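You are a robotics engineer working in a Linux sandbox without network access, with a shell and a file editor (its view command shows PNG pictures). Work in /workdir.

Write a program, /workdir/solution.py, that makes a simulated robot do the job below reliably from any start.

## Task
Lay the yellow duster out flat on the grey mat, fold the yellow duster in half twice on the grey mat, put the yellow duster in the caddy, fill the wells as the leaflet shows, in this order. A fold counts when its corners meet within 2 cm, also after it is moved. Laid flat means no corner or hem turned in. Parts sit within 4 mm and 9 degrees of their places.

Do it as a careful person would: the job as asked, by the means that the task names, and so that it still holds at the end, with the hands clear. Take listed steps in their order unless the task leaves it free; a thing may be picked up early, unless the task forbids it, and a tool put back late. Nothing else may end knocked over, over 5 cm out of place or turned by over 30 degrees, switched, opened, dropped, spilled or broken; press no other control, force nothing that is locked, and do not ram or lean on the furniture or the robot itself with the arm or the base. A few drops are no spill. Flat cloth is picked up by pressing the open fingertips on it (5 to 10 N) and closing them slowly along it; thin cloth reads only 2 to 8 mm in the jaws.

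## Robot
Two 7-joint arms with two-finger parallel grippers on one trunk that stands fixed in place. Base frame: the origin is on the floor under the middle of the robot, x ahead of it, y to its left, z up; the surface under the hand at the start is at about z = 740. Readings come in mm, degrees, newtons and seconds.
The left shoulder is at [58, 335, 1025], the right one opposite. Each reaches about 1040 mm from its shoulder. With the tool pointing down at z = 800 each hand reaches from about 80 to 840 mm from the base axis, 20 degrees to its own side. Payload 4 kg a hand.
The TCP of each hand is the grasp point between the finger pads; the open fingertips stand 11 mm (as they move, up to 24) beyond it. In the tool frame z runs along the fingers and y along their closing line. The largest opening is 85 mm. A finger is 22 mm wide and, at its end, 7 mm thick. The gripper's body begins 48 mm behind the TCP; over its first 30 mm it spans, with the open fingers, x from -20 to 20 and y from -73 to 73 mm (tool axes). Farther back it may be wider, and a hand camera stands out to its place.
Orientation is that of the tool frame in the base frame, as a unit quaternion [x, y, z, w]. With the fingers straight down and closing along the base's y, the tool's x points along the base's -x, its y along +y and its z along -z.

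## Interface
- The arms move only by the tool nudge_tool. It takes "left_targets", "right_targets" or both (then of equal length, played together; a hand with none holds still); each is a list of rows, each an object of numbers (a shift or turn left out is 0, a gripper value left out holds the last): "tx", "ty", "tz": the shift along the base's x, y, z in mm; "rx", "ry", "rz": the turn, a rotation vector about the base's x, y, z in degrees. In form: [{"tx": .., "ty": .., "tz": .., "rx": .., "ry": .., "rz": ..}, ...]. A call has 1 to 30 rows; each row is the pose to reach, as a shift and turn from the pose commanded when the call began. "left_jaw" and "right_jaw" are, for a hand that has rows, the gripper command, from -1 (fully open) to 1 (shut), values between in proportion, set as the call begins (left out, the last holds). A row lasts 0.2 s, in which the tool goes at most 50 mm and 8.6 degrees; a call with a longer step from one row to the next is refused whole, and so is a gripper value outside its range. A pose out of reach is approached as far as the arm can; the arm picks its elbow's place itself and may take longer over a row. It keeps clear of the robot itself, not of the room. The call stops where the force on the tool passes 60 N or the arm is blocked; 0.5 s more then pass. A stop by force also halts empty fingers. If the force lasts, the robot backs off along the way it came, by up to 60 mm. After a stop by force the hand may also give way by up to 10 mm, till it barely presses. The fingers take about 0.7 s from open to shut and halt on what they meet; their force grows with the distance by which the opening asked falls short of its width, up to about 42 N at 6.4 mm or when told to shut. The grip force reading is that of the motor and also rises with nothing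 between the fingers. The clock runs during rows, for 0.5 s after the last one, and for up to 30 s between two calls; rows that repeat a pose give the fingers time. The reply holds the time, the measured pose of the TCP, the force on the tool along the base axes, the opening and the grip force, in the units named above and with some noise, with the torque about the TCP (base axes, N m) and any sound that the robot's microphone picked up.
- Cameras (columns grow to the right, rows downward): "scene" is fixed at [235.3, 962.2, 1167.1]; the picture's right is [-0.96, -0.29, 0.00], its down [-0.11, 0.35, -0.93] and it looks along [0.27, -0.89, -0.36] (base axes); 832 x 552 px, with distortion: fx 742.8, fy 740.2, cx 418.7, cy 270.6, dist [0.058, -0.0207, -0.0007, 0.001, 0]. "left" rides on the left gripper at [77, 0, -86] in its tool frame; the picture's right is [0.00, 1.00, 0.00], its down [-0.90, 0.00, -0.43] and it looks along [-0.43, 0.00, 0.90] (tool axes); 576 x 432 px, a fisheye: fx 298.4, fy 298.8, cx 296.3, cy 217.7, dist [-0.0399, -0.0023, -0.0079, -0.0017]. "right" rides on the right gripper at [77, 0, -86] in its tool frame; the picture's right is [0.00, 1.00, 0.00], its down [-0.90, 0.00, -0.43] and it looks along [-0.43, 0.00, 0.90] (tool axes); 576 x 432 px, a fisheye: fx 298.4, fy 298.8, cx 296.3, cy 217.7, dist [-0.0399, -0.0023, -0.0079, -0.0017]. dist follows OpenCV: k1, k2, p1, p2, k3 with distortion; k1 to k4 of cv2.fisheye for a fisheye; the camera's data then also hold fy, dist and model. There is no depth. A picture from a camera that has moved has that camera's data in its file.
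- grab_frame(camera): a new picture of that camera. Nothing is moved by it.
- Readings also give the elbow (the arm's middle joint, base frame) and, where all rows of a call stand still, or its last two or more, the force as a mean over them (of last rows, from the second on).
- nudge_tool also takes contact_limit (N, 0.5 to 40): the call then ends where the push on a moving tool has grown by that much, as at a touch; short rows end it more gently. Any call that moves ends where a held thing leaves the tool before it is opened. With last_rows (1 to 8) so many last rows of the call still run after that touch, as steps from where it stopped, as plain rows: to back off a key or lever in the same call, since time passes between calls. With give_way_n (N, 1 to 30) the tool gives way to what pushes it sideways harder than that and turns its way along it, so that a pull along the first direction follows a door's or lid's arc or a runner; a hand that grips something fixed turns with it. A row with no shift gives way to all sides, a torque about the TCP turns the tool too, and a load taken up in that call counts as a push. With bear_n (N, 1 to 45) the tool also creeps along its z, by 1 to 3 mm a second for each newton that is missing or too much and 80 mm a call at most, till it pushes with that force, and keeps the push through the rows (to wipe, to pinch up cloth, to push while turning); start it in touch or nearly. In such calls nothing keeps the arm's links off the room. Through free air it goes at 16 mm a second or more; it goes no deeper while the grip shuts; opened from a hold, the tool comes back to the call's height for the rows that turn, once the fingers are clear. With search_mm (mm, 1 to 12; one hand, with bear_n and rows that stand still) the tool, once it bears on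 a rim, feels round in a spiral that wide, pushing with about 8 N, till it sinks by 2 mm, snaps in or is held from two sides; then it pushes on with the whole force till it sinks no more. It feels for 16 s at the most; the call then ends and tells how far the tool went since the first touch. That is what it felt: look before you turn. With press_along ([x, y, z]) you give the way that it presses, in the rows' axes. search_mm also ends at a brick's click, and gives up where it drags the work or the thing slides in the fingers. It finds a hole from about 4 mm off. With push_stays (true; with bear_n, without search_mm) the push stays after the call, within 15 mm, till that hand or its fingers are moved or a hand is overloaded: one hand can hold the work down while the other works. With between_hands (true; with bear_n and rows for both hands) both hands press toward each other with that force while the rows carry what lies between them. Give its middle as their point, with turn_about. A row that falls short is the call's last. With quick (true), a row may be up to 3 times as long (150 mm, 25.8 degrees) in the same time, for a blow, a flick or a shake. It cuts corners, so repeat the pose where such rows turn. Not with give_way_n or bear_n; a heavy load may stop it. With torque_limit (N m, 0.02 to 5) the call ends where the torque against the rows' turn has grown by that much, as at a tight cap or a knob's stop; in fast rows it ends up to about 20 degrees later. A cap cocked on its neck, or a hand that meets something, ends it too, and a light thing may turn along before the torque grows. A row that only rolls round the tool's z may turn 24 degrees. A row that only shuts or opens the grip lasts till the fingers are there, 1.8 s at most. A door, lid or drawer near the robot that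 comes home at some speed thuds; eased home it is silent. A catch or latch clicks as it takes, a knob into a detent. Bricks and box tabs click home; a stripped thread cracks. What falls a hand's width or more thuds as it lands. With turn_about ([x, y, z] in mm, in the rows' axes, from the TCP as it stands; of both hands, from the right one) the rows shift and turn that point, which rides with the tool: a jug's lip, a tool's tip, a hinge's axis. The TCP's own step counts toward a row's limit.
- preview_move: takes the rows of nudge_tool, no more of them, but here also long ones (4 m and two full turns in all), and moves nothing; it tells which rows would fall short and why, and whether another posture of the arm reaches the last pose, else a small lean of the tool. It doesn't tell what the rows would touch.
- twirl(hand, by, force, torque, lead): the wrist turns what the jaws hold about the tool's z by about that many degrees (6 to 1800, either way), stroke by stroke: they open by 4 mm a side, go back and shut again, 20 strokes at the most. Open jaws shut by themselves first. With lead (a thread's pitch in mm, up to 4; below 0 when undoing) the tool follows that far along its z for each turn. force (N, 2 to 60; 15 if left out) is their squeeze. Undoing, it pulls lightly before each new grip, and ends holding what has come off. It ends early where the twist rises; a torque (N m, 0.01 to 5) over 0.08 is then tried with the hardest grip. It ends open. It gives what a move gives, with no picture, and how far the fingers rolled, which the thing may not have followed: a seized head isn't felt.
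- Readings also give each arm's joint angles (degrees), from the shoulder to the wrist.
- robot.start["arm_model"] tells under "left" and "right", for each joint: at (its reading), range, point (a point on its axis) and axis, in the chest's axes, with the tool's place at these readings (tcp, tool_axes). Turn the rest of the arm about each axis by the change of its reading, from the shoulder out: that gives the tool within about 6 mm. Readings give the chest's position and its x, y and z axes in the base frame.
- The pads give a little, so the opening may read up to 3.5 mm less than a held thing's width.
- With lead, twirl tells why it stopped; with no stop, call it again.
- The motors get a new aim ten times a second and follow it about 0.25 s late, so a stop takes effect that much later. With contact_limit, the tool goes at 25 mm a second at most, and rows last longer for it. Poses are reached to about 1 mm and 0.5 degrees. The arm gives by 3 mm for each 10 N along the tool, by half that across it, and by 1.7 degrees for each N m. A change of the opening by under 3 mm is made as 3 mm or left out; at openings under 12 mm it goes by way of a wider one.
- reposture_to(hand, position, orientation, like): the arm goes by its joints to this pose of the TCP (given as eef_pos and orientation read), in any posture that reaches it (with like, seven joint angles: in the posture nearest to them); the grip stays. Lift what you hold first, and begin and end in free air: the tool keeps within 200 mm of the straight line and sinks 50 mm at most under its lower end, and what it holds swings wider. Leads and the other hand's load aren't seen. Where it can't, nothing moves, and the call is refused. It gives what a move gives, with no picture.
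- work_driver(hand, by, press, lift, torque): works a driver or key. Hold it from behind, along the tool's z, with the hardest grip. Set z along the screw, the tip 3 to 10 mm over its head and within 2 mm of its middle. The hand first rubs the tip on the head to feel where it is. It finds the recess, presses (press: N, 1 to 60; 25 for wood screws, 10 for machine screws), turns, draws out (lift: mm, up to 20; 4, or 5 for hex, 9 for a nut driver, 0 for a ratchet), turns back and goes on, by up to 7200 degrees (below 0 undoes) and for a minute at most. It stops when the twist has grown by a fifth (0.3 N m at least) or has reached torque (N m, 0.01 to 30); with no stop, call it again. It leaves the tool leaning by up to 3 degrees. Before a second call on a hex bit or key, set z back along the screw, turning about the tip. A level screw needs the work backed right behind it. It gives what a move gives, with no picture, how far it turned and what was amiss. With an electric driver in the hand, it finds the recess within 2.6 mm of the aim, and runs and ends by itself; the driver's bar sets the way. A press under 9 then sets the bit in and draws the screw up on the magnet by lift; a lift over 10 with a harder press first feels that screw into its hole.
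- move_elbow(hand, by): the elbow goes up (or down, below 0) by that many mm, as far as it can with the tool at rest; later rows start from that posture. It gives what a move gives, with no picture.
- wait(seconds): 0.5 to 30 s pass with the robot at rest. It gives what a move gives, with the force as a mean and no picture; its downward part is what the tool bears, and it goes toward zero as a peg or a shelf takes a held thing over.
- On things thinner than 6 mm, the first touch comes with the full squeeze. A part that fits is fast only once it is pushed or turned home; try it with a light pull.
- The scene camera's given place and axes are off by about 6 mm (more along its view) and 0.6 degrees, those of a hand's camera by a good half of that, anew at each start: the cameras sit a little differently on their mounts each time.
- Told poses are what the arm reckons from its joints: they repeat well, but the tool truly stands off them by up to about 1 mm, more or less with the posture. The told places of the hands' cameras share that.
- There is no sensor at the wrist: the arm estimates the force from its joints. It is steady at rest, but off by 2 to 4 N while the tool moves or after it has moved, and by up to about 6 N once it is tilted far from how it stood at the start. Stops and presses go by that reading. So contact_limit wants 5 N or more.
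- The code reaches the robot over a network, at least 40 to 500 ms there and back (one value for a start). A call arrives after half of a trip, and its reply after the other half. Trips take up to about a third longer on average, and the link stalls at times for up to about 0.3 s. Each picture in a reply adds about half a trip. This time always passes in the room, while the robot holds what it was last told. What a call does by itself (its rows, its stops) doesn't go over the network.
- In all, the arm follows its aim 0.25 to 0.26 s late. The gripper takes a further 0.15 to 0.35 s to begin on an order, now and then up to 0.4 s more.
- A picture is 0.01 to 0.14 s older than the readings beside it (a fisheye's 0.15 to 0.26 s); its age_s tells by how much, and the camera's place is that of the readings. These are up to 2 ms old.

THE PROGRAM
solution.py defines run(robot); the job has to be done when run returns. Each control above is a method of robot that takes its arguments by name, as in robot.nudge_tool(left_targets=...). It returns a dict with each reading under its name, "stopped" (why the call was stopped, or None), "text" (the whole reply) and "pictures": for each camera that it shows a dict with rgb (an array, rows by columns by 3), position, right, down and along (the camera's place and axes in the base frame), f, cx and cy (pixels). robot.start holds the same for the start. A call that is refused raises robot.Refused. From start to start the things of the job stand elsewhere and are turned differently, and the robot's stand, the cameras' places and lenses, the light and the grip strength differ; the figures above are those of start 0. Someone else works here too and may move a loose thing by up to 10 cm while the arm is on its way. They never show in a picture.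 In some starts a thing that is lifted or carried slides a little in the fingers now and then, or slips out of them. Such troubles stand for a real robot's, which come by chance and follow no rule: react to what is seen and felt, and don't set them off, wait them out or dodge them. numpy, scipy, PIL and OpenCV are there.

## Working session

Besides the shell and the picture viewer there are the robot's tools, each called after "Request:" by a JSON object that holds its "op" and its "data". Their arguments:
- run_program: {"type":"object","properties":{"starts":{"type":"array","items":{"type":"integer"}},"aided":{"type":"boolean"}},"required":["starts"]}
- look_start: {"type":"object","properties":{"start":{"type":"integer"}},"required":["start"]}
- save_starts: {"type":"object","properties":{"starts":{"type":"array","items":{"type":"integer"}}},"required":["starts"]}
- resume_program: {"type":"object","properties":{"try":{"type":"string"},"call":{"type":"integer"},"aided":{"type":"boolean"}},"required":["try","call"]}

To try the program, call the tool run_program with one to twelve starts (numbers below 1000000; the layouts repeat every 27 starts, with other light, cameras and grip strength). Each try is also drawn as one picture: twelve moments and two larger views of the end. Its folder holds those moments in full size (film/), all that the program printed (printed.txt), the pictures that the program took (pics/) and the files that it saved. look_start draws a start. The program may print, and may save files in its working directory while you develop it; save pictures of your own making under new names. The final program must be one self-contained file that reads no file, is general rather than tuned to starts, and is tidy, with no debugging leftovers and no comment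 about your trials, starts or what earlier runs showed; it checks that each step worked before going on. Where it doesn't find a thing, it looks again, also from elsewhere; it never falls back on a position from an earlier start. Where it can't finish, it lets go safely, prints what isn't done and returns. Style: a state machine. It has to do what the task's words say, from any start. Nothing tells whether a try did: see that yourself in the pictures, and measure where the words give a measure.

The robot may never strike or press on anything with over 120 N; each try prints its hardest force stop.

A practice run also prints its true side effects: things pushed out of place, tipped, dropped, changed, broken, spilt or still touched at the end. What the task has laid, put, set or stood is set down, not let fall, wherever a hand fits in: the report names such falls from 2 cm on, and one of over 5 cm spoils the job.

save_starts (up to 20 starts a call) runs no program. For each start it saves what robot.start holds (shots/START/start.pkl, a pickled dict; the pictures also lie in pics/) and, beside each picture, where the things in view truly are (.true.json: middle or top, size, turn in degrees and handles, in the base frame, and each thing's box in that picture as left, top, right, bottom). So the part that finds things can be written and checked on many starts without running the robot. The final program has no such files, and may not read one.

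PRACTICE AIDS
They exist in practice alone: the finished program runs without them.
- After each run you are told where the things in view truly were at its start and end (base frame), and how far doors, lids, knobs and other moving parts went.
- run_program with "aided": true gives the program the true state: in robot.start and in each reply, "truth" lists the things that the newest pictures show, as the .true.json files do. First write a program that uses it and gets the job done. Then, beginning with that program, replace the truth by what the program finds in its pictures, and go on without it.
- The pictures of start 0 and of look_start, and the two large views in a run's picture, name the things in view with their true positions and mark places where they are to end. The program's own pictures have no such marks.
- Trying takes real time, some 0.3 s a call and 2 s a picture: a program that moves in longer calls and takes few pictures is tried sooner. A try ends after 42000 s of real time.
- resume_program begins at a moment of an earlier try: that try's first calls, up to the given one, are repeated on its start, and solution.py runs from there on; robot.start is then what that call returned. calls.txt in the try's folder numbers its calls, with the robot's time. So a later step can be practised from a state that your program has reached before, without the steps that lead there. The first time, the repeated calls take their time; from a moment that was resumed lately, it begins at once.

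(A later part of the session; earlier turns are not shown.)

View /workdir/v/a.png

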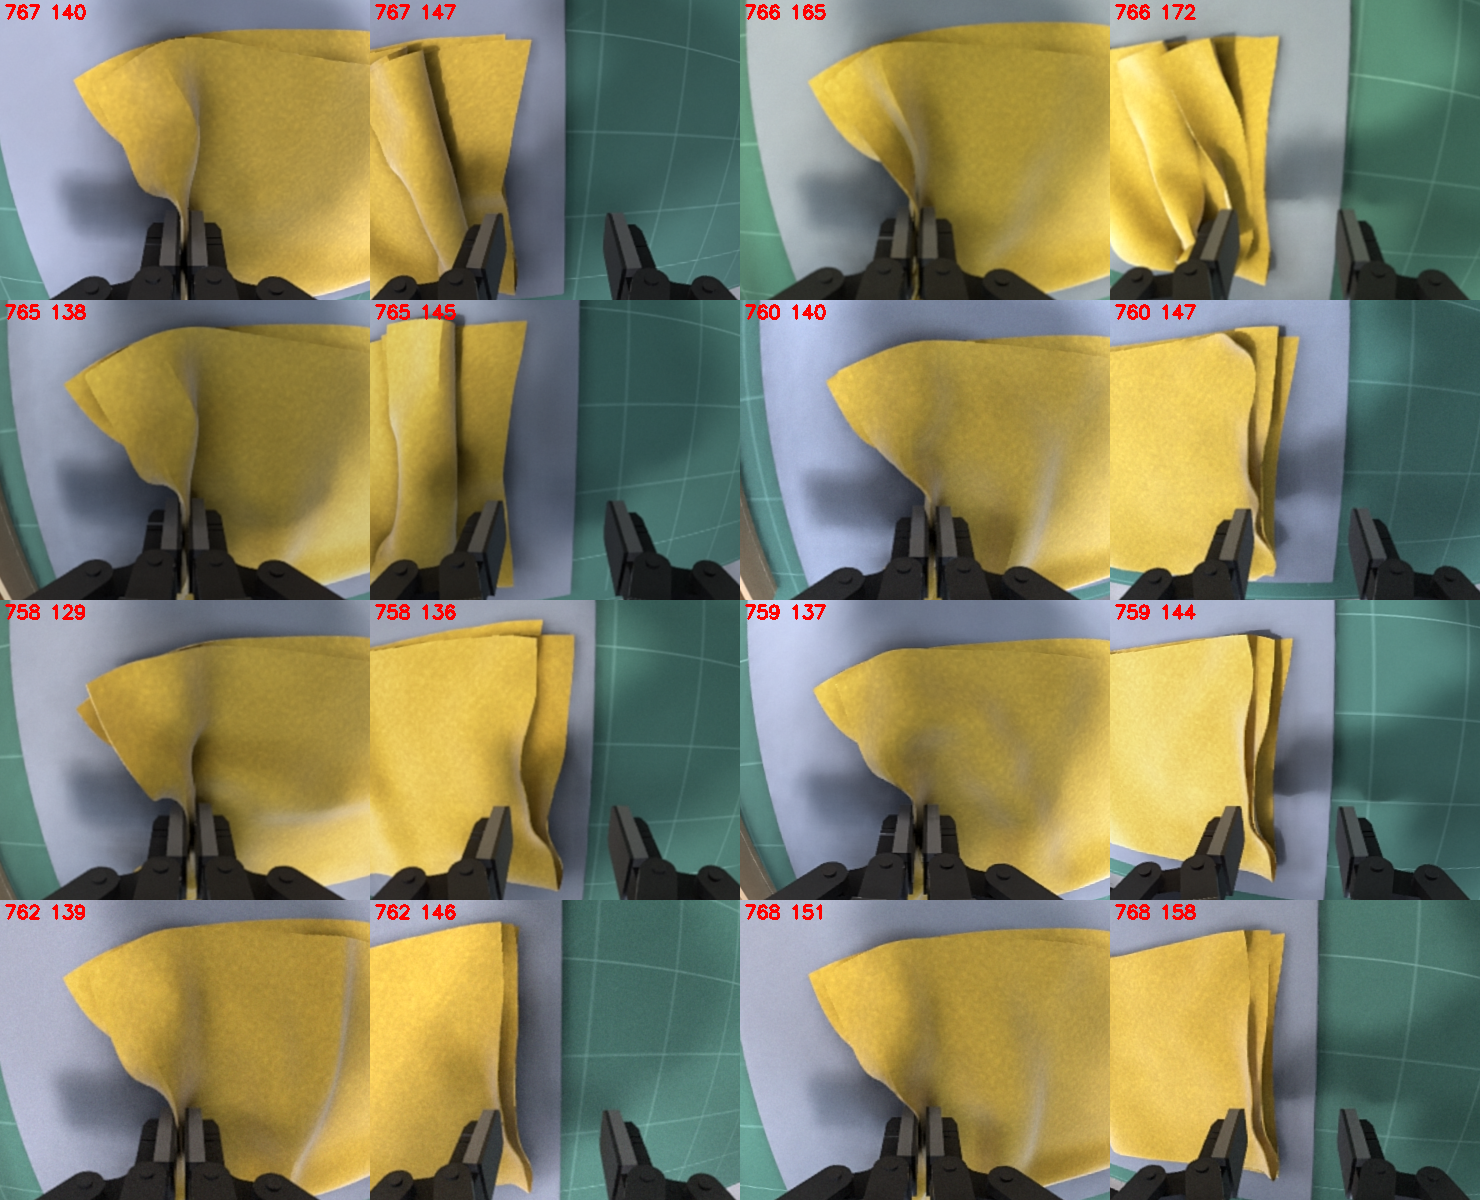

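```bash
cd /workdir && wc -l src/*.py && cat src/h_cloth.py
```

```text
   99 src/a_geometry.py
  342 src/b_robot.py
  127 src/c_mat.py
  102 src/d_duster.py
   92 src/e_fit.py
   46 src/e_things.py
   74 src/f_caddy.py
   91 src/g_bottles.py
  526 src/h_cloth.py
  152 src/i_plan.py
  200 src/j_fill.py
   82 src/y_job.py
 1933 total
# ---------------------------------------------------------------- handling the duster

PINCH = 46.0
GATHER = 38.0
SWEEP, TAB, SWEEP_LEANS = 50.0, 46.0, (2.5, 5.0)
GRIPS = {LEFT: np.array([23.0, -23, 0]), RIGHT: np.array([-20.0, -30, 0])}
PLEATS = {LEFT: -45, RIGHT: 0}
LEANS = {LEFT: (10, 50), RIGHT: (10, 44)}
CORNER_WAYS = np.array([toward(angle) for angle in (-45, 45, 135, 225)])
SIDE_CORNERS = {"right": {LEFT: 3, RIGHT: 0}, "left": {LEFT: 2, RIGHT: 1}, "near": {LEFT: 2, RIGHT: 3}, "far": {LEFT: 1, RIGHT: 0}}
SIGN = {LEFT: 1, RIGHT: -1}


def pressing(force=7):
    return {"bear_n": force, "press_along": [0, 0, -1]}


def parking(mat, hand):
    return mat.at(-80, SIGN[hand] * 290, 240), mat.tool(180 - SIGN[hand] * 50)


def pad_at(point, tool, opening, outward):
    """The pose that has the outer pad's end over the point, the finger's lowest edge at its height."""
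    across = tool[:, 1] * np.sign(tool[:, 1] @ outward)
    lift = max(0.0, -7 * across[2]) + 11 * abs(tool[2, 0])
    return point - tool[:, 2] * tip_length(opening) - across * opening / 2 + UP * lift, tool


def way_off_rim(site, point, wanted):
    """The tug at the point, nearest to the wanted one, that leaves the site all on the mat or all off it."""
    def beyond(points):
        over = np.abs(points[..., :2]) - MAT_HALF
        return np.where(over.max(-1) > 0, norm(np.maximum(over, 0)), over.max(-1))

    for size, angle in itertools.product(range(0, 61, 6), range(0, 360, 30)):
        by, margin = wanted + size * toward(angle), 5 if size else 0
        track = beyond(point + np.linspace(0, 1, 20)[:, None] * by)
        climbs = ((track[1:] < 14) & (track[1:] < track[:-1] - 0.01) & (track[:-1] > 0)).any()
        if not climbs and (beyond(site + by).min() > 9 + margin or beyond(site + by).max() < -5 - margin):
            return by
    return wanted


class ClothHands(Rig):
    """The grips for cloth."""

    def press(self, hands, force=7):
        for _ in range(4):
            self.hold(hands, rows=3, **pressing(force))
            if all(self.force(hand)[2] > force - 2.5 for hand in hands):
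                return
        raise Setback("the fingertips found nothing to press on")

    def check_grip(self, hands, least=0.6):
        for hand in hands:
            if self.opening(hand) < least:
                raise Setback(f"the {hand} hand does not hold the duster")

    def touch(self, places, opening, force=7):
        """Bring the fingertips down on the places, which are points with tools, and press."""
        self.go({hand: [tips_on(point + UP * z, tool, opening) for z in (30, 2)] for hand, (point, tool) in places.items()})
        self.press(places, force)

    def ease(self, hands):
        """Rise until the fingertips are just clear."""
        heights = {hand: self.pose(hand)[0][2] + 1.2 for hand in hands}
        for _ in range(6):
            low = [hand for hand in hands if self.pose(hand)[0][2] < heights[hand]]
            if low:
                self.nudge({hand: [{"tz": 3.0}] for hand in low})

    def tighten(self, hands):
        """Shut again those fingers that have halted short of their full squeeze."""
        weak = [hand for hand in hands if self.squeeze(hand) < 12]
        for opening in (5, 0) if weak else ():
            self.hold(weak, dict.fromkeys(weak, opening))

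    def pinch(self, places, opening, steps=0, force=7):
        """Press the open fingertips on the cloth and close them slowly along it."""
        self.touch(places, opening, force)
        for gap in np.linspace(opening, 13, steps + 1)[1:]:
            self.hold(places, dict.fromkeys(places, gap), **pressing(force))
        self.hold(places, dict.fromkeys(places, 0), rows=2, **pressing(force))
        self.ease(places)
        self.tighten(places)

    def sweep_edge(self, hand, edge, tool, outward):
        """Pinch all layers at an edge: one fingertip pins them, while the other sweeps the edge up to it.

        The hand leans outward more and more, which keeps the sweeping fingertip down on the mat.
        """
        gaps, axis = [*np.linspace(SWEEP, 13, 6), 0], np.cross(outward, UP)
        lean = (SWEEP_LEANS[1] - SWEEP_LEANS[0]) / (len(gaps) - 1)
        pose = pad_at(edge + outward * (SWEEP - TAB), turn(-SWEEP_LEANS[0] * axis) @ tool, SWEEP, outward)
        self.go({hand: [raised(pose, z) for z in (35, 18, 2)]})
        self.press([hand])
        for last, gap in zip(gaps, gaps[1:]):
            by = outward * ((max(gap, 2) - last) / 2 + np.radians(lean) * tip_length(gap))
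            step = dict(zip(("tx", "ty", "rx", "ry"), [*by[:2], *(-lean * axis[:2])]))
            self.nudge({hand: [{key: k * step[key] for key in step} for k in ((0, 1) if gap else (0, 0.5, 1))]}, {hand: gap}, **pressing())
        self.ease([hand])
        self.tighten([hand])

    def wipe(self, shifts):
        """Slide the fingertips along the cloth, pressing on it."""
        count = int(max(norm(by) for by in shifts.values()) / 8) + 1
        shares = np.minimum(np.arange(1, count + 2) / count, 1)[:30]
        self.nudge({hand: [{"tx": by[0] * k, "ty": by[1] * k} for k in shares] for hand, by in shifts.items()}, **pressing())

    def pat(self, hand, point, tool, by=None):
        """Press the shut fingertips on the point, and slide them if a shift is given."""
        pose = tips_on(point, tool, 0)
        self.fly({hand: raised(pose, 30)}, {hand: 0}, TABLE_Z + 70)
        self.go({hand: raised(pose, 2)}, step=8)
        self.press([hand])
        if by is not None:
            self.wipe({hand: by})
        self.rise([hand], 30)

    def set_tips(self, tugs):
        """Press the shut fingertips on the cloth. Each hand has a point and a shift for which it needs room."""
        places, other = {}, None
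        for hand, (point, by) in sorted(tugs.items(), reverse=True):
            outward = unit(level(point - self.arms[hand].shoulder))
            tools = [attitude(180 - 70 * SIGN[hand], lean * outward) for lean in range(0, 46, 5)]
            tool = self.roomy(hand, tools, lambda tool: [tips_on(point + k * by + UP * 50, tool, 0) for k in (0, 1)], 8, other)
            places[hand], other = (point, tool), tips_on(point + by / 2 + UP * 25, tool, 0)
        self.fly({hand: tips_on(point + UP * 40, tool, 0) for hand, (point, tool) in places.items()}, dict.fromkeys(tugs, 0), TABLE_Z + 90)
        self.touch(places, 0)

    def pin(self, hand, point):
        """Hold the cloth down until the hand is moved again."""
        self.set_tips({hand: (point, np.zeros(3))})
        self.hold([hand], rows=2, push_stays=True, **pressing())

    def tug(self, tugs):
        """Drag the top layer with the shut fingertips. Each hand has a point and a shift."""
        self.set_tips(tugs)
        self.wipe({hand: by for hand, (_, by) in tugs.items()})
        self.rise(tugs, 50)

    def rise(self, hands, height):
        self.nudge({hand: [{"tz": height * k} for k in (0.3, 1.0)] for hand in hands})

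    def carry(self, paths, **options):
        """Move with the cloth in the hands, and check that it is still there."""
        stopped = self.move(paths, **{"swing": 5, **options})
        self.check_grip(paths)
        if stopped:
            raise Setback(f"a move with the duster was stopped: {stopped}")


class DusterSteps:
    """The states that bring the duster from the table into the caddy."""

    def park(self, *hands):
        self.rig.fly({hand: parking(self.mat, hand) for hand in hands})

    def see_mat_top(self, x, y):
        """The duster on the mat, seen by the left hand from more places until its whole outline is known."""
        self.park(RIGHT)
        views = []
        for shift in ((0, 20), (0, -35), (0, 85), (-80, 0), (80, 0)):
            self.rig.fly({LEFT: self.rig.viewpoint(LEFT, self.mat.at(x + shift[0], y + shift[1]), 90, 380)}, {LEFT: 4}, near=40)
            views.append(self.rig.look(LEFT))
            patch = Patch(views, self.mat, (-300, 300), (-300, 300))
            if patch.is_edge.all():
                break
        return patch

    def find_duster(self):
        """Look for the duster beside the mat, from more places until its left corners are seen."""
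        views, aim = [], self.mat.at(160, -310)
        for yaw, distance in ((290, 400), (200, 400), (150, 400), (200, 480)):
            views.append(self.rig.look_at(RIGHT, aim, yaw, distance))
            try:
                patch = Patch(views[::-1], self.mat, (-300, 600), (-620, 300), -3)
            except Setback:
                aim = self.mat.at(0, -150)
                continue
            aim = self.mat.world(patch.centre)
            if all(corner is not None for corner in patch.corners()[1:3]) and patch.is_edge.mean() > 0.85:
                self.duster = patch
                return self.clear_corners
        raise Setback("the duster's corners were not found")

    def left_edge(self):
        """The duster's left corners by the hand that takes them, and that edge's frame."""
        far, near = self.duster.corners()[1:3]
        return {LEFT: near, RIGHT: far}, Frame([0, 0, 0], heading(far - near))

    def corner_pose(self, hand, point, turned, other=None):
        """The pose at a corner, the left edge being turned so far; the hand leans as little as its room allows."""
        way = toward(self.mat.yaw + turned + PLEATS[hand])
        poses = [tips_on(point, attitude(heading(way) + 180, lean * way), 0) for lean in range(*LEANS[hand], 2)]
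        return self.rig.roomy(hand, poses, lambda pose: [pose], 8, other)

    def corner_paths(self, steps):
        """Both hands' poses for steps that give each hand's point and how far the left edge is turned."""
        right = [self.corner_pose(RIGHT, points[RIGHT], turned) for points, turned in steps]
        left = [self.corner_pose(LEFT, points[LEFT], turned, other) for (points, turned), other in zip(steps, right)]
        return {LEFT: left, RIGHT: right}

    def clear_corners(self):
        """Tug a corner aside if it is too far away, or if its pinch would lie across the mat's rim."""
        corners, edge = self.left_edge()

        def in_reach(pull):
            return all(self.rig.arms[hand].slack(self.corner_pose(hand, self.mat.world(
                corner + edge.world(GRIPS[hand]) - edge.ex * pull), edge.yaw)) > 4 for hand, corner in corners.items())

        pull = 0 if in_reach(0) else next((pull + 25 for pull in range(10, 200, 10) if in_reach(pull)), 0)
        for hand, corner in corners.items():
            site = corner + edge.world([GRIPS[hand] + toward(PLEATS[hand] + 90) * across * (GATHER / 2 + 7) - [drawn, 0, 0]
                                        for across in (-1, 0, 1) for drawn in (0, 14 * (hand == RIGHT))])
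            point = corner + edge.at(SIGN[hand] * 14, -14)
            by = way_off_rim(site, point, -edge.ex * pull * (hand == LEFT))
            if norm(by) > 0:
                self.rig.tug({RIGHT: (self.mat.world(point + UP * 3), by @ self.mat.axes)})
                return self.find_duster
        return self.lay_flat

    def pinch_corner(self, hand, corner, edge, tool):
        """Look at the corner again from close by, then pinch it; harder, if it is not caught."""
        rig, mat = self.rig, self.mat
        behind = mat.world(corner + edge.world(GRIPS[hand])) - tool @ [20, 0, 65]
        for force in (7, 10, 10):
            rig.fly({hand: tips_on(behind + UP * 15, tool, GATHER)}, {hand: GATHER}, TABLE_Z + 90)
            near = [(value - 70, value + 70) for value in corner[:2]]
            seen = Patch([rig.look(hand)], mat, *near, corner[2]).corner(edge.yaw + 90 + 45 * SIGN[hand])
            if seen is None or norm(seen - corner) > 35:
                raise Setback("the duster's corner is not where it was")
            point = mat.world(seen + edge.world(GRIPS[hand]))
            rig.pinch({hand: (point + UP * 2, tool)}, GATHER, force=force)
            if rig.opening(hand) > 1.0:
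                return point
        raise Setback(f"the {hand} hand did not catch its corner of the duster")

    def lay_flat(self):
        """Pinch the two left corners, let the duster hang out beside the mat and draw it down onto it."""
        rig, mat = self.rig, self.mat
        corners, edge = self.left_edge()
        if norm(corners[LEFT] - corners[RIGHT]) < DUSTER - 60:
            raise Setback("the duster's left edge is not spread out")
        above = self.corner_paths([({hand: mat.world(corners[hand] + edge.world(GRIPS[hand])) + UP * 30 for hand in HANDS}, edge.yaw)])
        self.park(LEFT)
        rig.fly({RIGHT: self.corner_pose(RIGHT, mat.world(corners[RIGHT] + [-30, -60, 100]), edge.yaw)}, height=TABLE_Z + 120)
        grips = {LEFT: self.pinch_corner(LEFT, corners[LEFT], edge, above[LEFT][0][1])}
        grips[RIGHT] = self.pinch_corner(RIGHT, corners[RIGHT] - edge.ex * GATHER / 3, edge, above[RIGHT][0][1])

        outward = {LEFT: toward(mat.yaw + 135), RIGHT: mat.ey}
        ends = {hand: mat.world(GRIPS[hand] + [-SIGN[hand] * DUSTER / 2, DUSTER / 2, 1]) - outward[hand] * GATHER / 2 for hand in HANDS}
        hung = {hand: ends[hand] - mat.ey * 280 + UP * (mat.local(ends[hand])[1] + 160) for hand in HANDS}

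        def short_of(points, *ways):
            return [({hand: points[hand] - mat.ey * back + UP * z for hand in HANDS}, 0) for back, z in ways]

        rig.carry(self.corner_paths([({hand: grips[hand] + (hung[hand] - grips[hand]) * [t, t, t ** 0.7] for hand in HANDS},
                                      edge.yaw * (1 - t)) for t in np.linspace(0, 1, 9)[1:]]), step=25)
        rig.carry(self.corner_paths(short_of(hung, (-20, -30)) + short_of(ends, (50, 60), (-25, 30))), step=20)
        rig.carry(self.corner_paths(short_of(ends, (-46, 8))), step=8)
        rig.hold(HANDS, dict.fromkeys(HANDS, GATHER))
        rig.rise(HANDS, 50)
        self.flat, self.stretches, self.folds, self.lays = False, 0, 0, self.lays + 1
        self.pulls = [("right", [0, -18, 0]), ("left", [0, 0, 0])]
        return self.check_flat

    def check_flat(self):
        """Go on to fold if the duster lies square and flat. If a few pulls do not make it so, lay it anew."""
        self.duster = patch = self.see_mat_top(-10, (30, 0, 15)[min(self.stretches, 2)])
        corners = patch.corners(0)
        if any(corner is None for corner in corners):
            raise Setback("a corner of the duster is hidden")
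        sides = norm(np.roll(corners, -1, 0) - corners)
        self.note(sides.round(), patch.hollows(corners).round(), round(patch.area / DUSTER ** 2, 3))
        least = 0.931 - 0.004 * self.lays - 0.003 * max(self.stretches - 2, 0)
        whole = min(sides) > DUSTER - 10 and max(patch.hollows(corners)) < 15 and patch.area > least * DUSTER ** 2
        if not self.pulls and whole and np.abs(corners).max() < MAT_HALF - 12:
            self.flat = True
            return self.fold_once
        if self.stretches == 0 and sides[3] < DUSTER - 10:
            self.pulls = [("far", [55, 0, 0]), ("near", [0, 0, 0])] + self.pulls
        return self.stretch if self.stretches < 6 else self.lay_flat

    def stretch(self):
        """Draw the two corners of a side to their places, or beyond them to unroll the hem of the opposite side."""
        corners = self.duster.corners(0)
        gaps = level(CORNER_WAYS * (DUSTER / np.sqrt(2) + 1) - corners)
        worst = max(SIDE_CORNERS, key=lambda side: sum(norm(gaps[k]) + gaps[k] @ CORNER_WAYS[k] for k in SIDE_CORNERS[side].values()))
        side, beyond = self.pulls.pop(0) if self.pulls else (worst, 0)
        self.stretches += 1
        self.rig.tug({hand: (self.mat.world(corners[k] - CORNER_WAYS[k] * 18), (gaps[k] + beyond) @ self.mat.axes)
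                      for hand, k in SIDE_CORNERS[side].items()})
        return self.check_flat

    def off_centre(self, hand):
        """How much more of the duster lies beyond the hand's pinch than before it."""
        view, (x, y, _) = self.rig.look(hand), self.mat.local(self.rig.pose(hand)[0])
        band = y - 28 * SIGN[hand] + np.array([-15, 15])
        far, near = (Patch([view], self.mat, (low, low + 150), (y - 90, y + 90)).extent(angle, *band) for low, angle in ((x + 55, 0), (x - 205, 180)))
        return far - near - 2 * x

    def lay_crease(self, sides, tools):
        """Let the halves hang from the crease, draw that taut, and lay them down toward the robot."""
        rig, mat = self.rig, self.mat
        hems = -np.clip(mat.origin[0] - 580, 0, 24)

        def path(*steps):
            poses = {LEFT: [], RIGHT: []}
            for (back, z), hand in itertools.product(steps, (RIGHT, LEFT)):
                choices = [tips_on(mat.at(hems - back, sides[hand], z), turn(-lean * mat.ey) @ tools[hand], 0)
                           for lean in (12, 18, 6, 24, 0, 30, -6, -12)]
                poses[hand].append(rig.roomy(hand, choices, lambda pose: [pose], 4, poses[RIGHT][-1] if hand == LEFT else None))
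            return poses

        hung, pulls = (-85, 178), []
        rig.carry({hand: [raised(rig.pose(hand), 45)] + poses for hand, poses in path(hung).items()}, step=20)
        while len(pulls) < 6 and (len(pulls) < 2 or pulls[-1] < pulls[0] + 1.5) and max(pulls, default=0) < 3.5:
            sides = {hand: sides[hand] + 1.5 * SIGN[hand] for hand in HANDS}
            rig.carry(path(hung))
            pulls.append((rig.force(RIGHT) - rig.force(LEFT)) @ mat.ey / 2)
        rig.carry(path((-65, 136), (-43, 116), (-1, 76), (45, 28), (61, 10), (126, 9)), step=10)
        rig.move(path((134, 12)), dict.fromkeys(HANDS, 22), step=4)
        rig.move(path((162, 16), (166, 80)), step=10)

    def fold_once(self):
        """Fold by the middles of the side edges. The far half comes on top, the hems to the mat's middle."""
        rig, mat, patch = self.rig, self.mat, self.duster
        corners = patch.corners()
        grips = {LEFT: (corners[1] + corners[2]) / 2, RIGHT: (corners[0] + corners[3]) / 2}
        for hand, grip in grips.items():
            grip[1] = SIGN[hand] * (patch.extent(90 * SIGN[hand], grip[0] - 35, grip[0] + 35) - 14)
        tools, askew = {LEFT: mat.tool(90), RIGHT: mat.tool(270)}, turn(UP * (heading(grips[LEFT] - grips[RIGHT]) - 90))
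        places = {hand: (mat.world(grips[hand]), askew @ tools[hand]) for hand in HANDS}
        rig.fly({hand: tips_on(point + UP * 50, tool, PINCH) for hand, (point, tool) in places.items()}, dict.fromkeys(HANDS, PINCH))
        rig.pinch(places, PINCH, 7, 9)
        self.pinches += 1
        misses = [self.off_centre(hand) for hand in HANDS]
        rig.rise(HANDS, 20)
        self.note("crease", np.round(misses, 1), rig.opening(LEFT), rig.opening(RIGHT))
        rig.check_grip(HANDS, 1.0)
        if np.abs(misses).max() > 11 + 5 * self.pinches:
            raise Setback("the crease is not in the duster's middle")
        self.lay_crease({hand: grip[1] for hand, grip in grips.items()}, tools)
        self.folds, self.tugs = 1, 0
        return self.check_strip

    def strip_ends(self):
        """The ends of the hems, by the hand on their side."""
        patch = self.duster
        hem = patch.extent(0, -100, 100)
        ends = patch.outline[patch.outline[:, 0] > hem - 45, 1]
        if abs(patch.span(0, -100, 100) - DUSTER / 2) > 30 or abs(np.ptp(ends) - DUSTER) > 45:
            raise Setback("the duster is not folded in half")
        return {hand: np.array([hem, np.percentile(ends, 50 + 47 * SIGN[hand]), 2.5]) for hand in HANDS}

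    def check_strip(self):
        """Tug the upper half until it lies a little to the right of the lower one, as the next fold wants it."""
        rig, mat = self.rig, self.mat
        self.duster = self.see_mat_top(-75, 0)
        ends, sights = self.strip_ends(), {hand: mat.yaw + 45 * SIGN[hand] for hand in HANDS}
        rig.fly({hand: rig.viewpoint(hand, mat.world(ends[hand]), sights[hand] + 180, 140, -40 * toward(sights[hand])) for hand in HANDS},
                dict.fromkeys(HANDS, 0), near=40)
        y, left_x, clear = layer_offset(rig.look(LEFT), mat, ends[LEFT], SIDES[1], SIDES[0])
        fits = abs(ends[LEFT][1] - ends[RIGHT][1] + y - DUSTER + 7) < 12
        y, left_x = (y, left_x) if clear > 0.015 and fits and y < -2 and -20 < left_x < 55 else (0, 4)
        right_x, _, clear = layer_offset(rig.look(RIGHT), mat, ends[RIGHT], SIDES[0], SIDES[3])
        right_x = right_x if clear > 0.028 and right_x < 12 else 6
        shifts = {LEFT: np.array([-1.15 * left_x, -3.8 - y, 0]), RIGHT: np.array([-2 - right_x, -3.8 - y, 0])}
        self.note("strip", round(left_x), round(y), round(right_x))
        if np.abs(list(shifts.values())).max() < 4.5 + max(self.tugs - 1, 0) or self.tugs > 4:
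            return self.fold_twice
        self.tugs += 1
        rig.tug({hand: (mat.world(ends[hand] + [-65, -35 * SIGN[hand] + min(y, 0) * (hand == LEFT), 0]), (by + 1.3 * unit(by)) @ mat.axes)
                 for hand, by in shifts.items()})
        return self.check_strip

    def has_all_layers(self, edge):
        """Whether the left hand's grip is as thick as the layers, and has left the mat bare where their edge was."""
        view = self.rig.look(LEFT)
        tint, clear = view.sample(grid(self.mat, edge[0] + np.arange(-10, 11), edge[1] - np.arange(6, 23), 1), view.tint, view.clear)
        self.note("grip", self.rig.opening(LEFT), (is_yellow(tint) * clear).mean())
        return 1.6 < self.rig.opening(LEFT) < 9.5 and (is_yellow(tint) * clear).mean() < 0.3

    def fold_twice(self):
        """Pinch the middle of the left end while the right hand pins the layers, and carry it over to the right end.

        Two brushing strokes, a high and a low one, then push over what still stands of the pinch.
        """
        rig, mat, patch = self.rig, self.mat, self.duster
        start, goal = self.strip_ends().values()
        pin = mat.world(goal + [-22, 50, 0])
        for end, sign, back in ((start, 1, 86), (goal, -1, 83)):
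            end[0] = patch.extent(0, *(end[1] - 25 * sign + np.array([-15, 15]))) - back
            end[1:] = sign * patch.extent(90 * sign, end[0] - 8, end[0] + 8), 0
        rig.fly({LEFT: (mat.world(start) + UP * 140, mat.tool(180))}, {LEFT: SWEEP})
        rig.pin(RIGHT, pin)
        for last in (False, False, True):
            rig.sweep_edge(LEFT, mat.world(start), mat.tool(180), mat.ey)
            if last or self.has_all_layers(start):
                break
            rig.shift({LEFT: mat.ey * SWEEP / 2}, jaws={LEFT: SWEEP}, step=6)
            start, goal = start + [6, 0, 0], goal + [6, 0, 0]
        rig.rise([RIGHT], 30)
        rig.fly({RIGHT: (mat.at(0, -350, 250), mat.tool(230))}, near=40)
        rig.check_grip([LEFT], 1.2)
        start, goal = start - [0, TAB, 0], goal + [0, TAB - 3, 0]

        def at(point, lean):
            return rig.roomy(LEFT, [tips_at(mat.world(point), mat.tool(180, 0, lean - less)) for less in range(0, 36, 2)], lambda pose: [pose])

        def over(angle):
            sin, cos = np.sin(angle), np.cos(angle)
            point = (start + goal + (start - goal) * cos * (1 - 0.06 * sin)) / 2 + UP * max(104 * sin, 30 * (cos < 0))
            return at(point, 15 * angle / np.pi - 5)

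        rig.carry({LEFT: [over(angle) for angle in np.radians(range(15, 181, 15))]}, step=10, swing=2)
        rig.move({LEFT: at(goal + [0, -4, 30], 10)}, {LEFT: 44}, step=4)
        rig.move({LEFT: at(goal + [0, -60, 30], 10)}, step=6)
        self.peek_fold()
        rig.move({LEFT: [at(goal + [0, y, z], 10) for y, z in ((-70, 80), (25, 70), (25, 17))]}, {LEFT: 0}, step=15)
        rig.move({LEFT: at(goal + [0, -55, 17], 10)}, step=6)
        rig.move({LEFT: [at(goal + [0, -70, 80], 10), at(goal + [0, -60, 140], 0)]}, step=15)
        self.folds = 2
        return self.smooth_packet

    def see_packet(self):
        self.duster = patch = self.see_mat_top(-75, -60)
        self.note("packet", np.round(patch.size), round(patch.yaw))
        if not is_quarter(patch) or patch.corner(-45) is None:
            raise Setback("the duster is not folded twice")
        return patch

    def smooth_packet(self):
        """Press down the top corner, which the pinch has curled, and draw the top layer taut."""
        rig, mat = self.rig, self.mat
        corner = level(self.see_packet().corner(-45))
        self.park(LEFT)
        rig.pat(RIGHT, mat.world(corner + [-14, 14, 7]), mat.tool(225))
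        self.patted()
        rig.pat(RIGHT, mat.world(corner + [-25, 30, 7]), mat.tool(135), -8 * mat.ey)
        return self.stow

    def scoop(self, fold):
        """Slide one finger of the left hand under the fold, and shut the other one on it."""
        rig, mat = self.rig, self.mat

        def reach(way, z, opening):
            return {LEFT: pad_at(fold - mat.ey * way + UP * z, mat.tool(180, 0, -45), opening, mat.ey)}

        rig.fly(reach(-15, 50, 50))
        rig.go(reach(-15, 1, 50), step=12)
        rig.go(reach(4, 1, 50), step=4)
        for opening in (42, 34, 26, 18, 10, 0):
            rig.move(reach(4, 1 + (50 - opening) / 12, opening), {LEFT: opening}, step=2)
        rig.tighten([LEFT])
        self.note("grip", rig.opening(LEFT))
        rig.check_grip([LEFT], 1.2)

    def bay(self):
        return Frame(self.caddy.at(BAY_X, 0, -CADDY_DEPTH), self.caddy.yaw)

    def stow(self):
        """Take the duster by its fold, and draw it into the caddy's bay."""
        rig, mat = self.rig, self.mat
        x, y, _ = self.see_packet().centre
        self.see_caddy()
        bay = self.bay()

        def path(*steps):
            return {LEFT: [tips_at(bay.at(0, y, z), bay.tool(180, 0, -lean)) for y, z, lean in steps]}

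        rig.fly({LEFT: rig.viewpoint(LEFT, mat.at(x, y + 75), 180, 220)}, {LEFT: 50}, near=40)
        fold = mat.at(x, Patch([rig.look(LEFT)], mat, (-300, 300), (-300, 300), 12).extent(90, x - 15, x + 15))
        self.scoop(fold)
        rig.carry({LEFT: tips_at(fold + UP * 45, mat.tool(180, 0, -45))}, step=10)
        rig.carry(path((-120, 48, 45), (-20, 48, 35)), step=12)
        rig.carry(path((46, 35, 20), (68, 14, 10)), step=10)
        rig.move(path((68, 20, 10)), {LEFT: 20}, step=4)
        rig.move(path((76, 45, 10), (84, 120, 0)), step=12)
        self.tugs = 0
        return self.check_stowed

    def check_stowed(self):
        """See that the duster lies folded in the bay, and smooth its top layer back: the longer it looks, the more that has slid."""
        rig, view, bay = self.rig, self.see_caddy()[-1].view, self.bay()
        patch = Patch([view], bay, (-150, 150), (-200, 150), 8)
        self.note("stowed", np.round(patch.size), patch.centre.round(), np.abs(patch.outline[:, :2]).max(0))
        if not is_quarter(patch) or (np.abs(patch.outline[:, :2]) > np.add(BAY_HALF, 15)).any():
            raise Setback("the duster does not lie folded in the caddy")
        hem = patch.extent(0, -40, 40)
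        slid = np.clip(2 * patch.span(90, hem - 35, hem - 8) - DUSTER - 6, 6, 30)
        self.note("slid", round(2 * patch.span(90, hem - 35, hem - 8) - DUSTER + 4))
        if not self.tugs:
            self.tugs = 1
            point = bay.at(hem - 25, slid + 30 - patch.extent(270, hem - 35, hem - 8), 8)
            rig.pat(LEFT, point, bay.tool(135), -slid * bay.ey)
            return self.check_stowed
        self.stowed = True
        return self.find_bottles

    def put_down(self):
        """Lower the hands that hold something until it touches, open them and lift them clear."""
        rig = self.rig
        holding = [hand for hand in HANDS if 0.6 < rig.opening(hand) < 9 and rig.squeeze(hand) > 3 or hand == LEFT and self.holds()]
        if holding:
            rig.move({hand: tips_on(np.r_[rig.pose(hand)[0][:2], MAT_Z + 10], rig.pose(hand)[1], 0) for hand in holding}, step=5, contact_limit=7)
            rig.hold(holding, dict.fromkeys(holding, PINCH), rows=2)
        rig.move({hand: at_least(rig.pose(hand), TRAVEL_Z) for hand in HANDS}, step=15)

    def recover_duster(self):
        """Let go of the duster, and go on from the way it lies."""
        self.put_down()
        try:
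            patch = self.see_mat_top(-10, 0)
        except Setback:
            return self.check_stowed if self.folds == 2 else self.find_duster
        if np.abs(patch.centre[:2]).max() > MAT_HALF - 30:
            return self.check_stowed if self.folds == 2 else self.find_duster
        if self.folds and is_quarter(patch):
            return self.smooth_packet
        if self.folds and patch.area < 0.62 * DUSTER ** 2:
            self.tugs = 0
            return self.check_strip
        self.folds, self.stretches, self.pulls = 0, 2, []
        return self.check_flat
```

```bash
cd /workdir && diff dev/src_125/h_cloth.py src/h_cloth.py; diff dev/src_125/y_job.py src/y_job.py; cat src/y_job.py
```

```text
296,307c296,301
<     def lift_crease(self, places):
<         """Lift the pinched crease a little. A hand that has missed it pinches again, further in."""
<         rig, inward = self.rig, unit(places[RIGHT][0] - places[LEFT][0])
<         for further in (6, 12, 18):
<             rig.rise(HANDS, 25)
<             lost = [hand for hand in HANDS if rig.opening(hand) < 1.0]
<             self.note("lost", lost, rig.opening(LEFT), rig.opening(RIGHT))
<             if not lost:
<                 return
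<             rig.nudge({hand: [{"tz": 0.0 if hand in lost else -22.0}] * 2 for hand in HANDS}, dict.fromkeys(lost, PINCH))
<             rig.pinch({hand: (places[hand][0] + further * SIGN[hand] * inward, places[hand][1]) for hand in lost}, PINCH, 7)
<         rig.check_grip(HANDS, 1.0)
---
>     def off_centre(self, hand):
>         """How much more of the duster lies beyond the hand's pinch than before it."""
>         view, (x, y, _) = self.rig.look(hand), self.mat.local(self.rig.pose(hand)[0])
>         band = y - 28 * SIGN[hand] + np.array([-15, 15])
>         far, near = (Patch([view], self.mat, (low, low + 150), (y - 90, y + 90)).extent(angle, *band) for low, angle in ((x + 55, 0), (x - 205, 180)))
>         return far - near - 2 * x
342,343c336,343
<         rig.pinch(places, PINCH, 7)
<         self.lift_crease(places)
---
>         rig.pinch(places, PINCH, 7, 9)
>         self.pinches += 1
>         misses = [self.off_centre(hand) for hand in HANDS]
>         rig.rise(HANDS, 20)
>         self.note("crease", np.round(misses, 1), rig.opening(LEFT), rig.opening(RIGHT))
>         rig.check_grip(HANDS, 1.0)
>         if np.abs(misses).max() > 11 + 5 * self.pinches:
>             raise Setback("the crease is not in the duster's middle")
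366c366
<         y, left_x = (y, left_x) if clear > 0.015 and fits and y < -2 and -12 < left_x < 20 else (0, 4)
---
>         y, left_x = (y, left_x) if clear > 0.015 and fits and y < -2 and -20 < left_x < 55 else (0, 4)
368,369c368,369
<         right_x = right_x if clear > 0.028 and -14 < right_x < 12 else 6
<         shifts = {LEFT: np.array([-1.15 * left_x, -4.5 - y, 0]), RIGHT: np.array([-2 - right_x, -4.5 - y, 0])}
---
>         right_x = right_x if clear > 0.028 and right_x < 12 else 6
>         shifts = {LEFT: np.array([-1.15 * left_x, -3.8 - y, 0]), RIGHT: np.array([-2 - right_x, -3.8 - y, 0])}
386c386,389
<         """Pinch the middle of the left end while the right hand pins the layers, and carry it over to the right end."""
---
>         """Pinch the middle of the left end while the right hand pins the layers, and carry it over to the right end.
> 
>         Two brushing strokes, a high and a low one, then push over what still stands of the pinch.
>         """
404c407
<         start, goal = start - [0, TAB, 0], goal + [0, TAB - 6, 0]
---
>         start, goal = start - [0, TAB, 0], goal + [0, TAB - 3, 0]
416a420,422
>         self.peek_fold()
>         rig.move({LEFT: [at(goal + [0, y, z], 10) for y, z in ((-70, 80), (25, 70), (25, 17))]}, {LEFT: 0}, step=15)
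>         rig.move({LEFT: at(goal + [0, -55, 17], 10)}, step=6)
14c14
<         self.lays = self.stretches = self.folds = self.tugs = 0
---
>         self.lays = self.stretches = self.pinches = self.folds = self.tugs = 0
# ---------------------------------------------------------------- the state machine

MOST_STATES, MOST_SETBACKS, MOST_REPEATS = 200, 20, 4


class Job(DusterSteps, BottleSteps):
    """Each state is a method that returns the next one. One that fails, or sees too little to measure, leads to a recovery."""

    def __init__(self, robot):
        self.rig = ClothHands(robot)
        self.survey_views = [self.rig.view(hand, robot.start["pictures"][hand]) for hand in HANDS]
        self.mat = self.duster = self.caddy = self.leaflet = None
        self.flat = self.stowed = False
        self.lays = self.stretches = self.pinches = self.folds = self.tugs = 0
        self.pulls = []
        self.held = self.grasp = self.goal = self.roll = None
        self.bottles, self.brought, self.filled, self.failed, self.phantoms = {}, set(), [], [], []

    def balance(self, views):
        for camera in self.rig.cameras.values():
            camera.balance([view for view in views if view.camera is camera])

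    def survey(self):
        """Find the mat, and calibrate both hands' cameras on it."""
        rig, views = self.rig, self.survey_views
        self.balance(views)
        mat = guess_mat(views)
        if mat is None:
            return self.look_around
        rig.repose(LEFT, rig.viewpoint(LEFT, mat.at(0, 330), 130, 330))
        rig.repose(RIGHT, rig.viewpoint(RIGHT, mat.origin, 150, 380))
        views = views + [rig.look(RIGHT), rig.look_at(RIGHT, mat.at(0, -30), 310, 350)]
        rig.fly({RIGHT: parking(mat, RIGHT)})
        views += [rig.look_at(LEFT, mat.origin, yaw, distance) for yaw, distance in ((230, 380), (60, 340))]
        self.balance(views)
        self.mat = fit_mat(views, mat, list(rig.cameras.values()))
        self.park(LEFT)
        return self.find_duster

    def look_around(self):
        """Look at the table from other places, each hand on its own side."""
        for hand in HANDS:
            spot = np.array([CHANCE.uniform(400, 650), SIGN[hand] * CHANCE.uniform(150, 300), TABLE_Z])
            self.rig.repose(hand, self.rig.viewpoint(hand, spot, 180 - SIGN[hand] * 70, 450))
            self.survey_views.append(self.rig.look(hand))
        if guess_mat(self.survey_views) is None:
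            raise Setback("the mat was not found")
        return self.survey

    def recovery(self):
        return self.recover_bottle if self.stowed else self.recover_duster if self.mat else self.look_around

    def finish(self):
        """Put down whatever is still held, take the hands clear, and tell what is not done."""
        try:
            if self.mat:
                self.put_down()
                self.park(*HANDS)
        except Setback as setback:
            print(f"finish: {setback}")
        steps = {"lay the duster flat": self.flat, "fold it once": self.folds > 0, "fold it twice": self.folds > 1,
                 "put it in the caddy": self.stowed, **{f"put the {kind.name} in its well": kind in self.filled for kind in KINDS}}
        undone = [step for step, done in steps.items() if not done]
        print("Not done: " + "; ".join(undone) if undone else "All done.")

    def run(self):
        state, setbacks = self.survey, []
        for _ in range(MOST_STATES):
            try:
                state = state()
            except (Setback, ValueError, IndexError) as setback:
                setbacks.append(f"{state.__name__}: {setback}")
                print(setbacks[-1])
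                hopeless = len(setbacks) > MOST_SETBACKS or setbacks.count(setbacks[-1]) > MOST_REPEATS
                state = None if hopeless else self.recovery()
            if state is None:
                break
        self.finish()


def run(robot):
    Job(robot).run()
```

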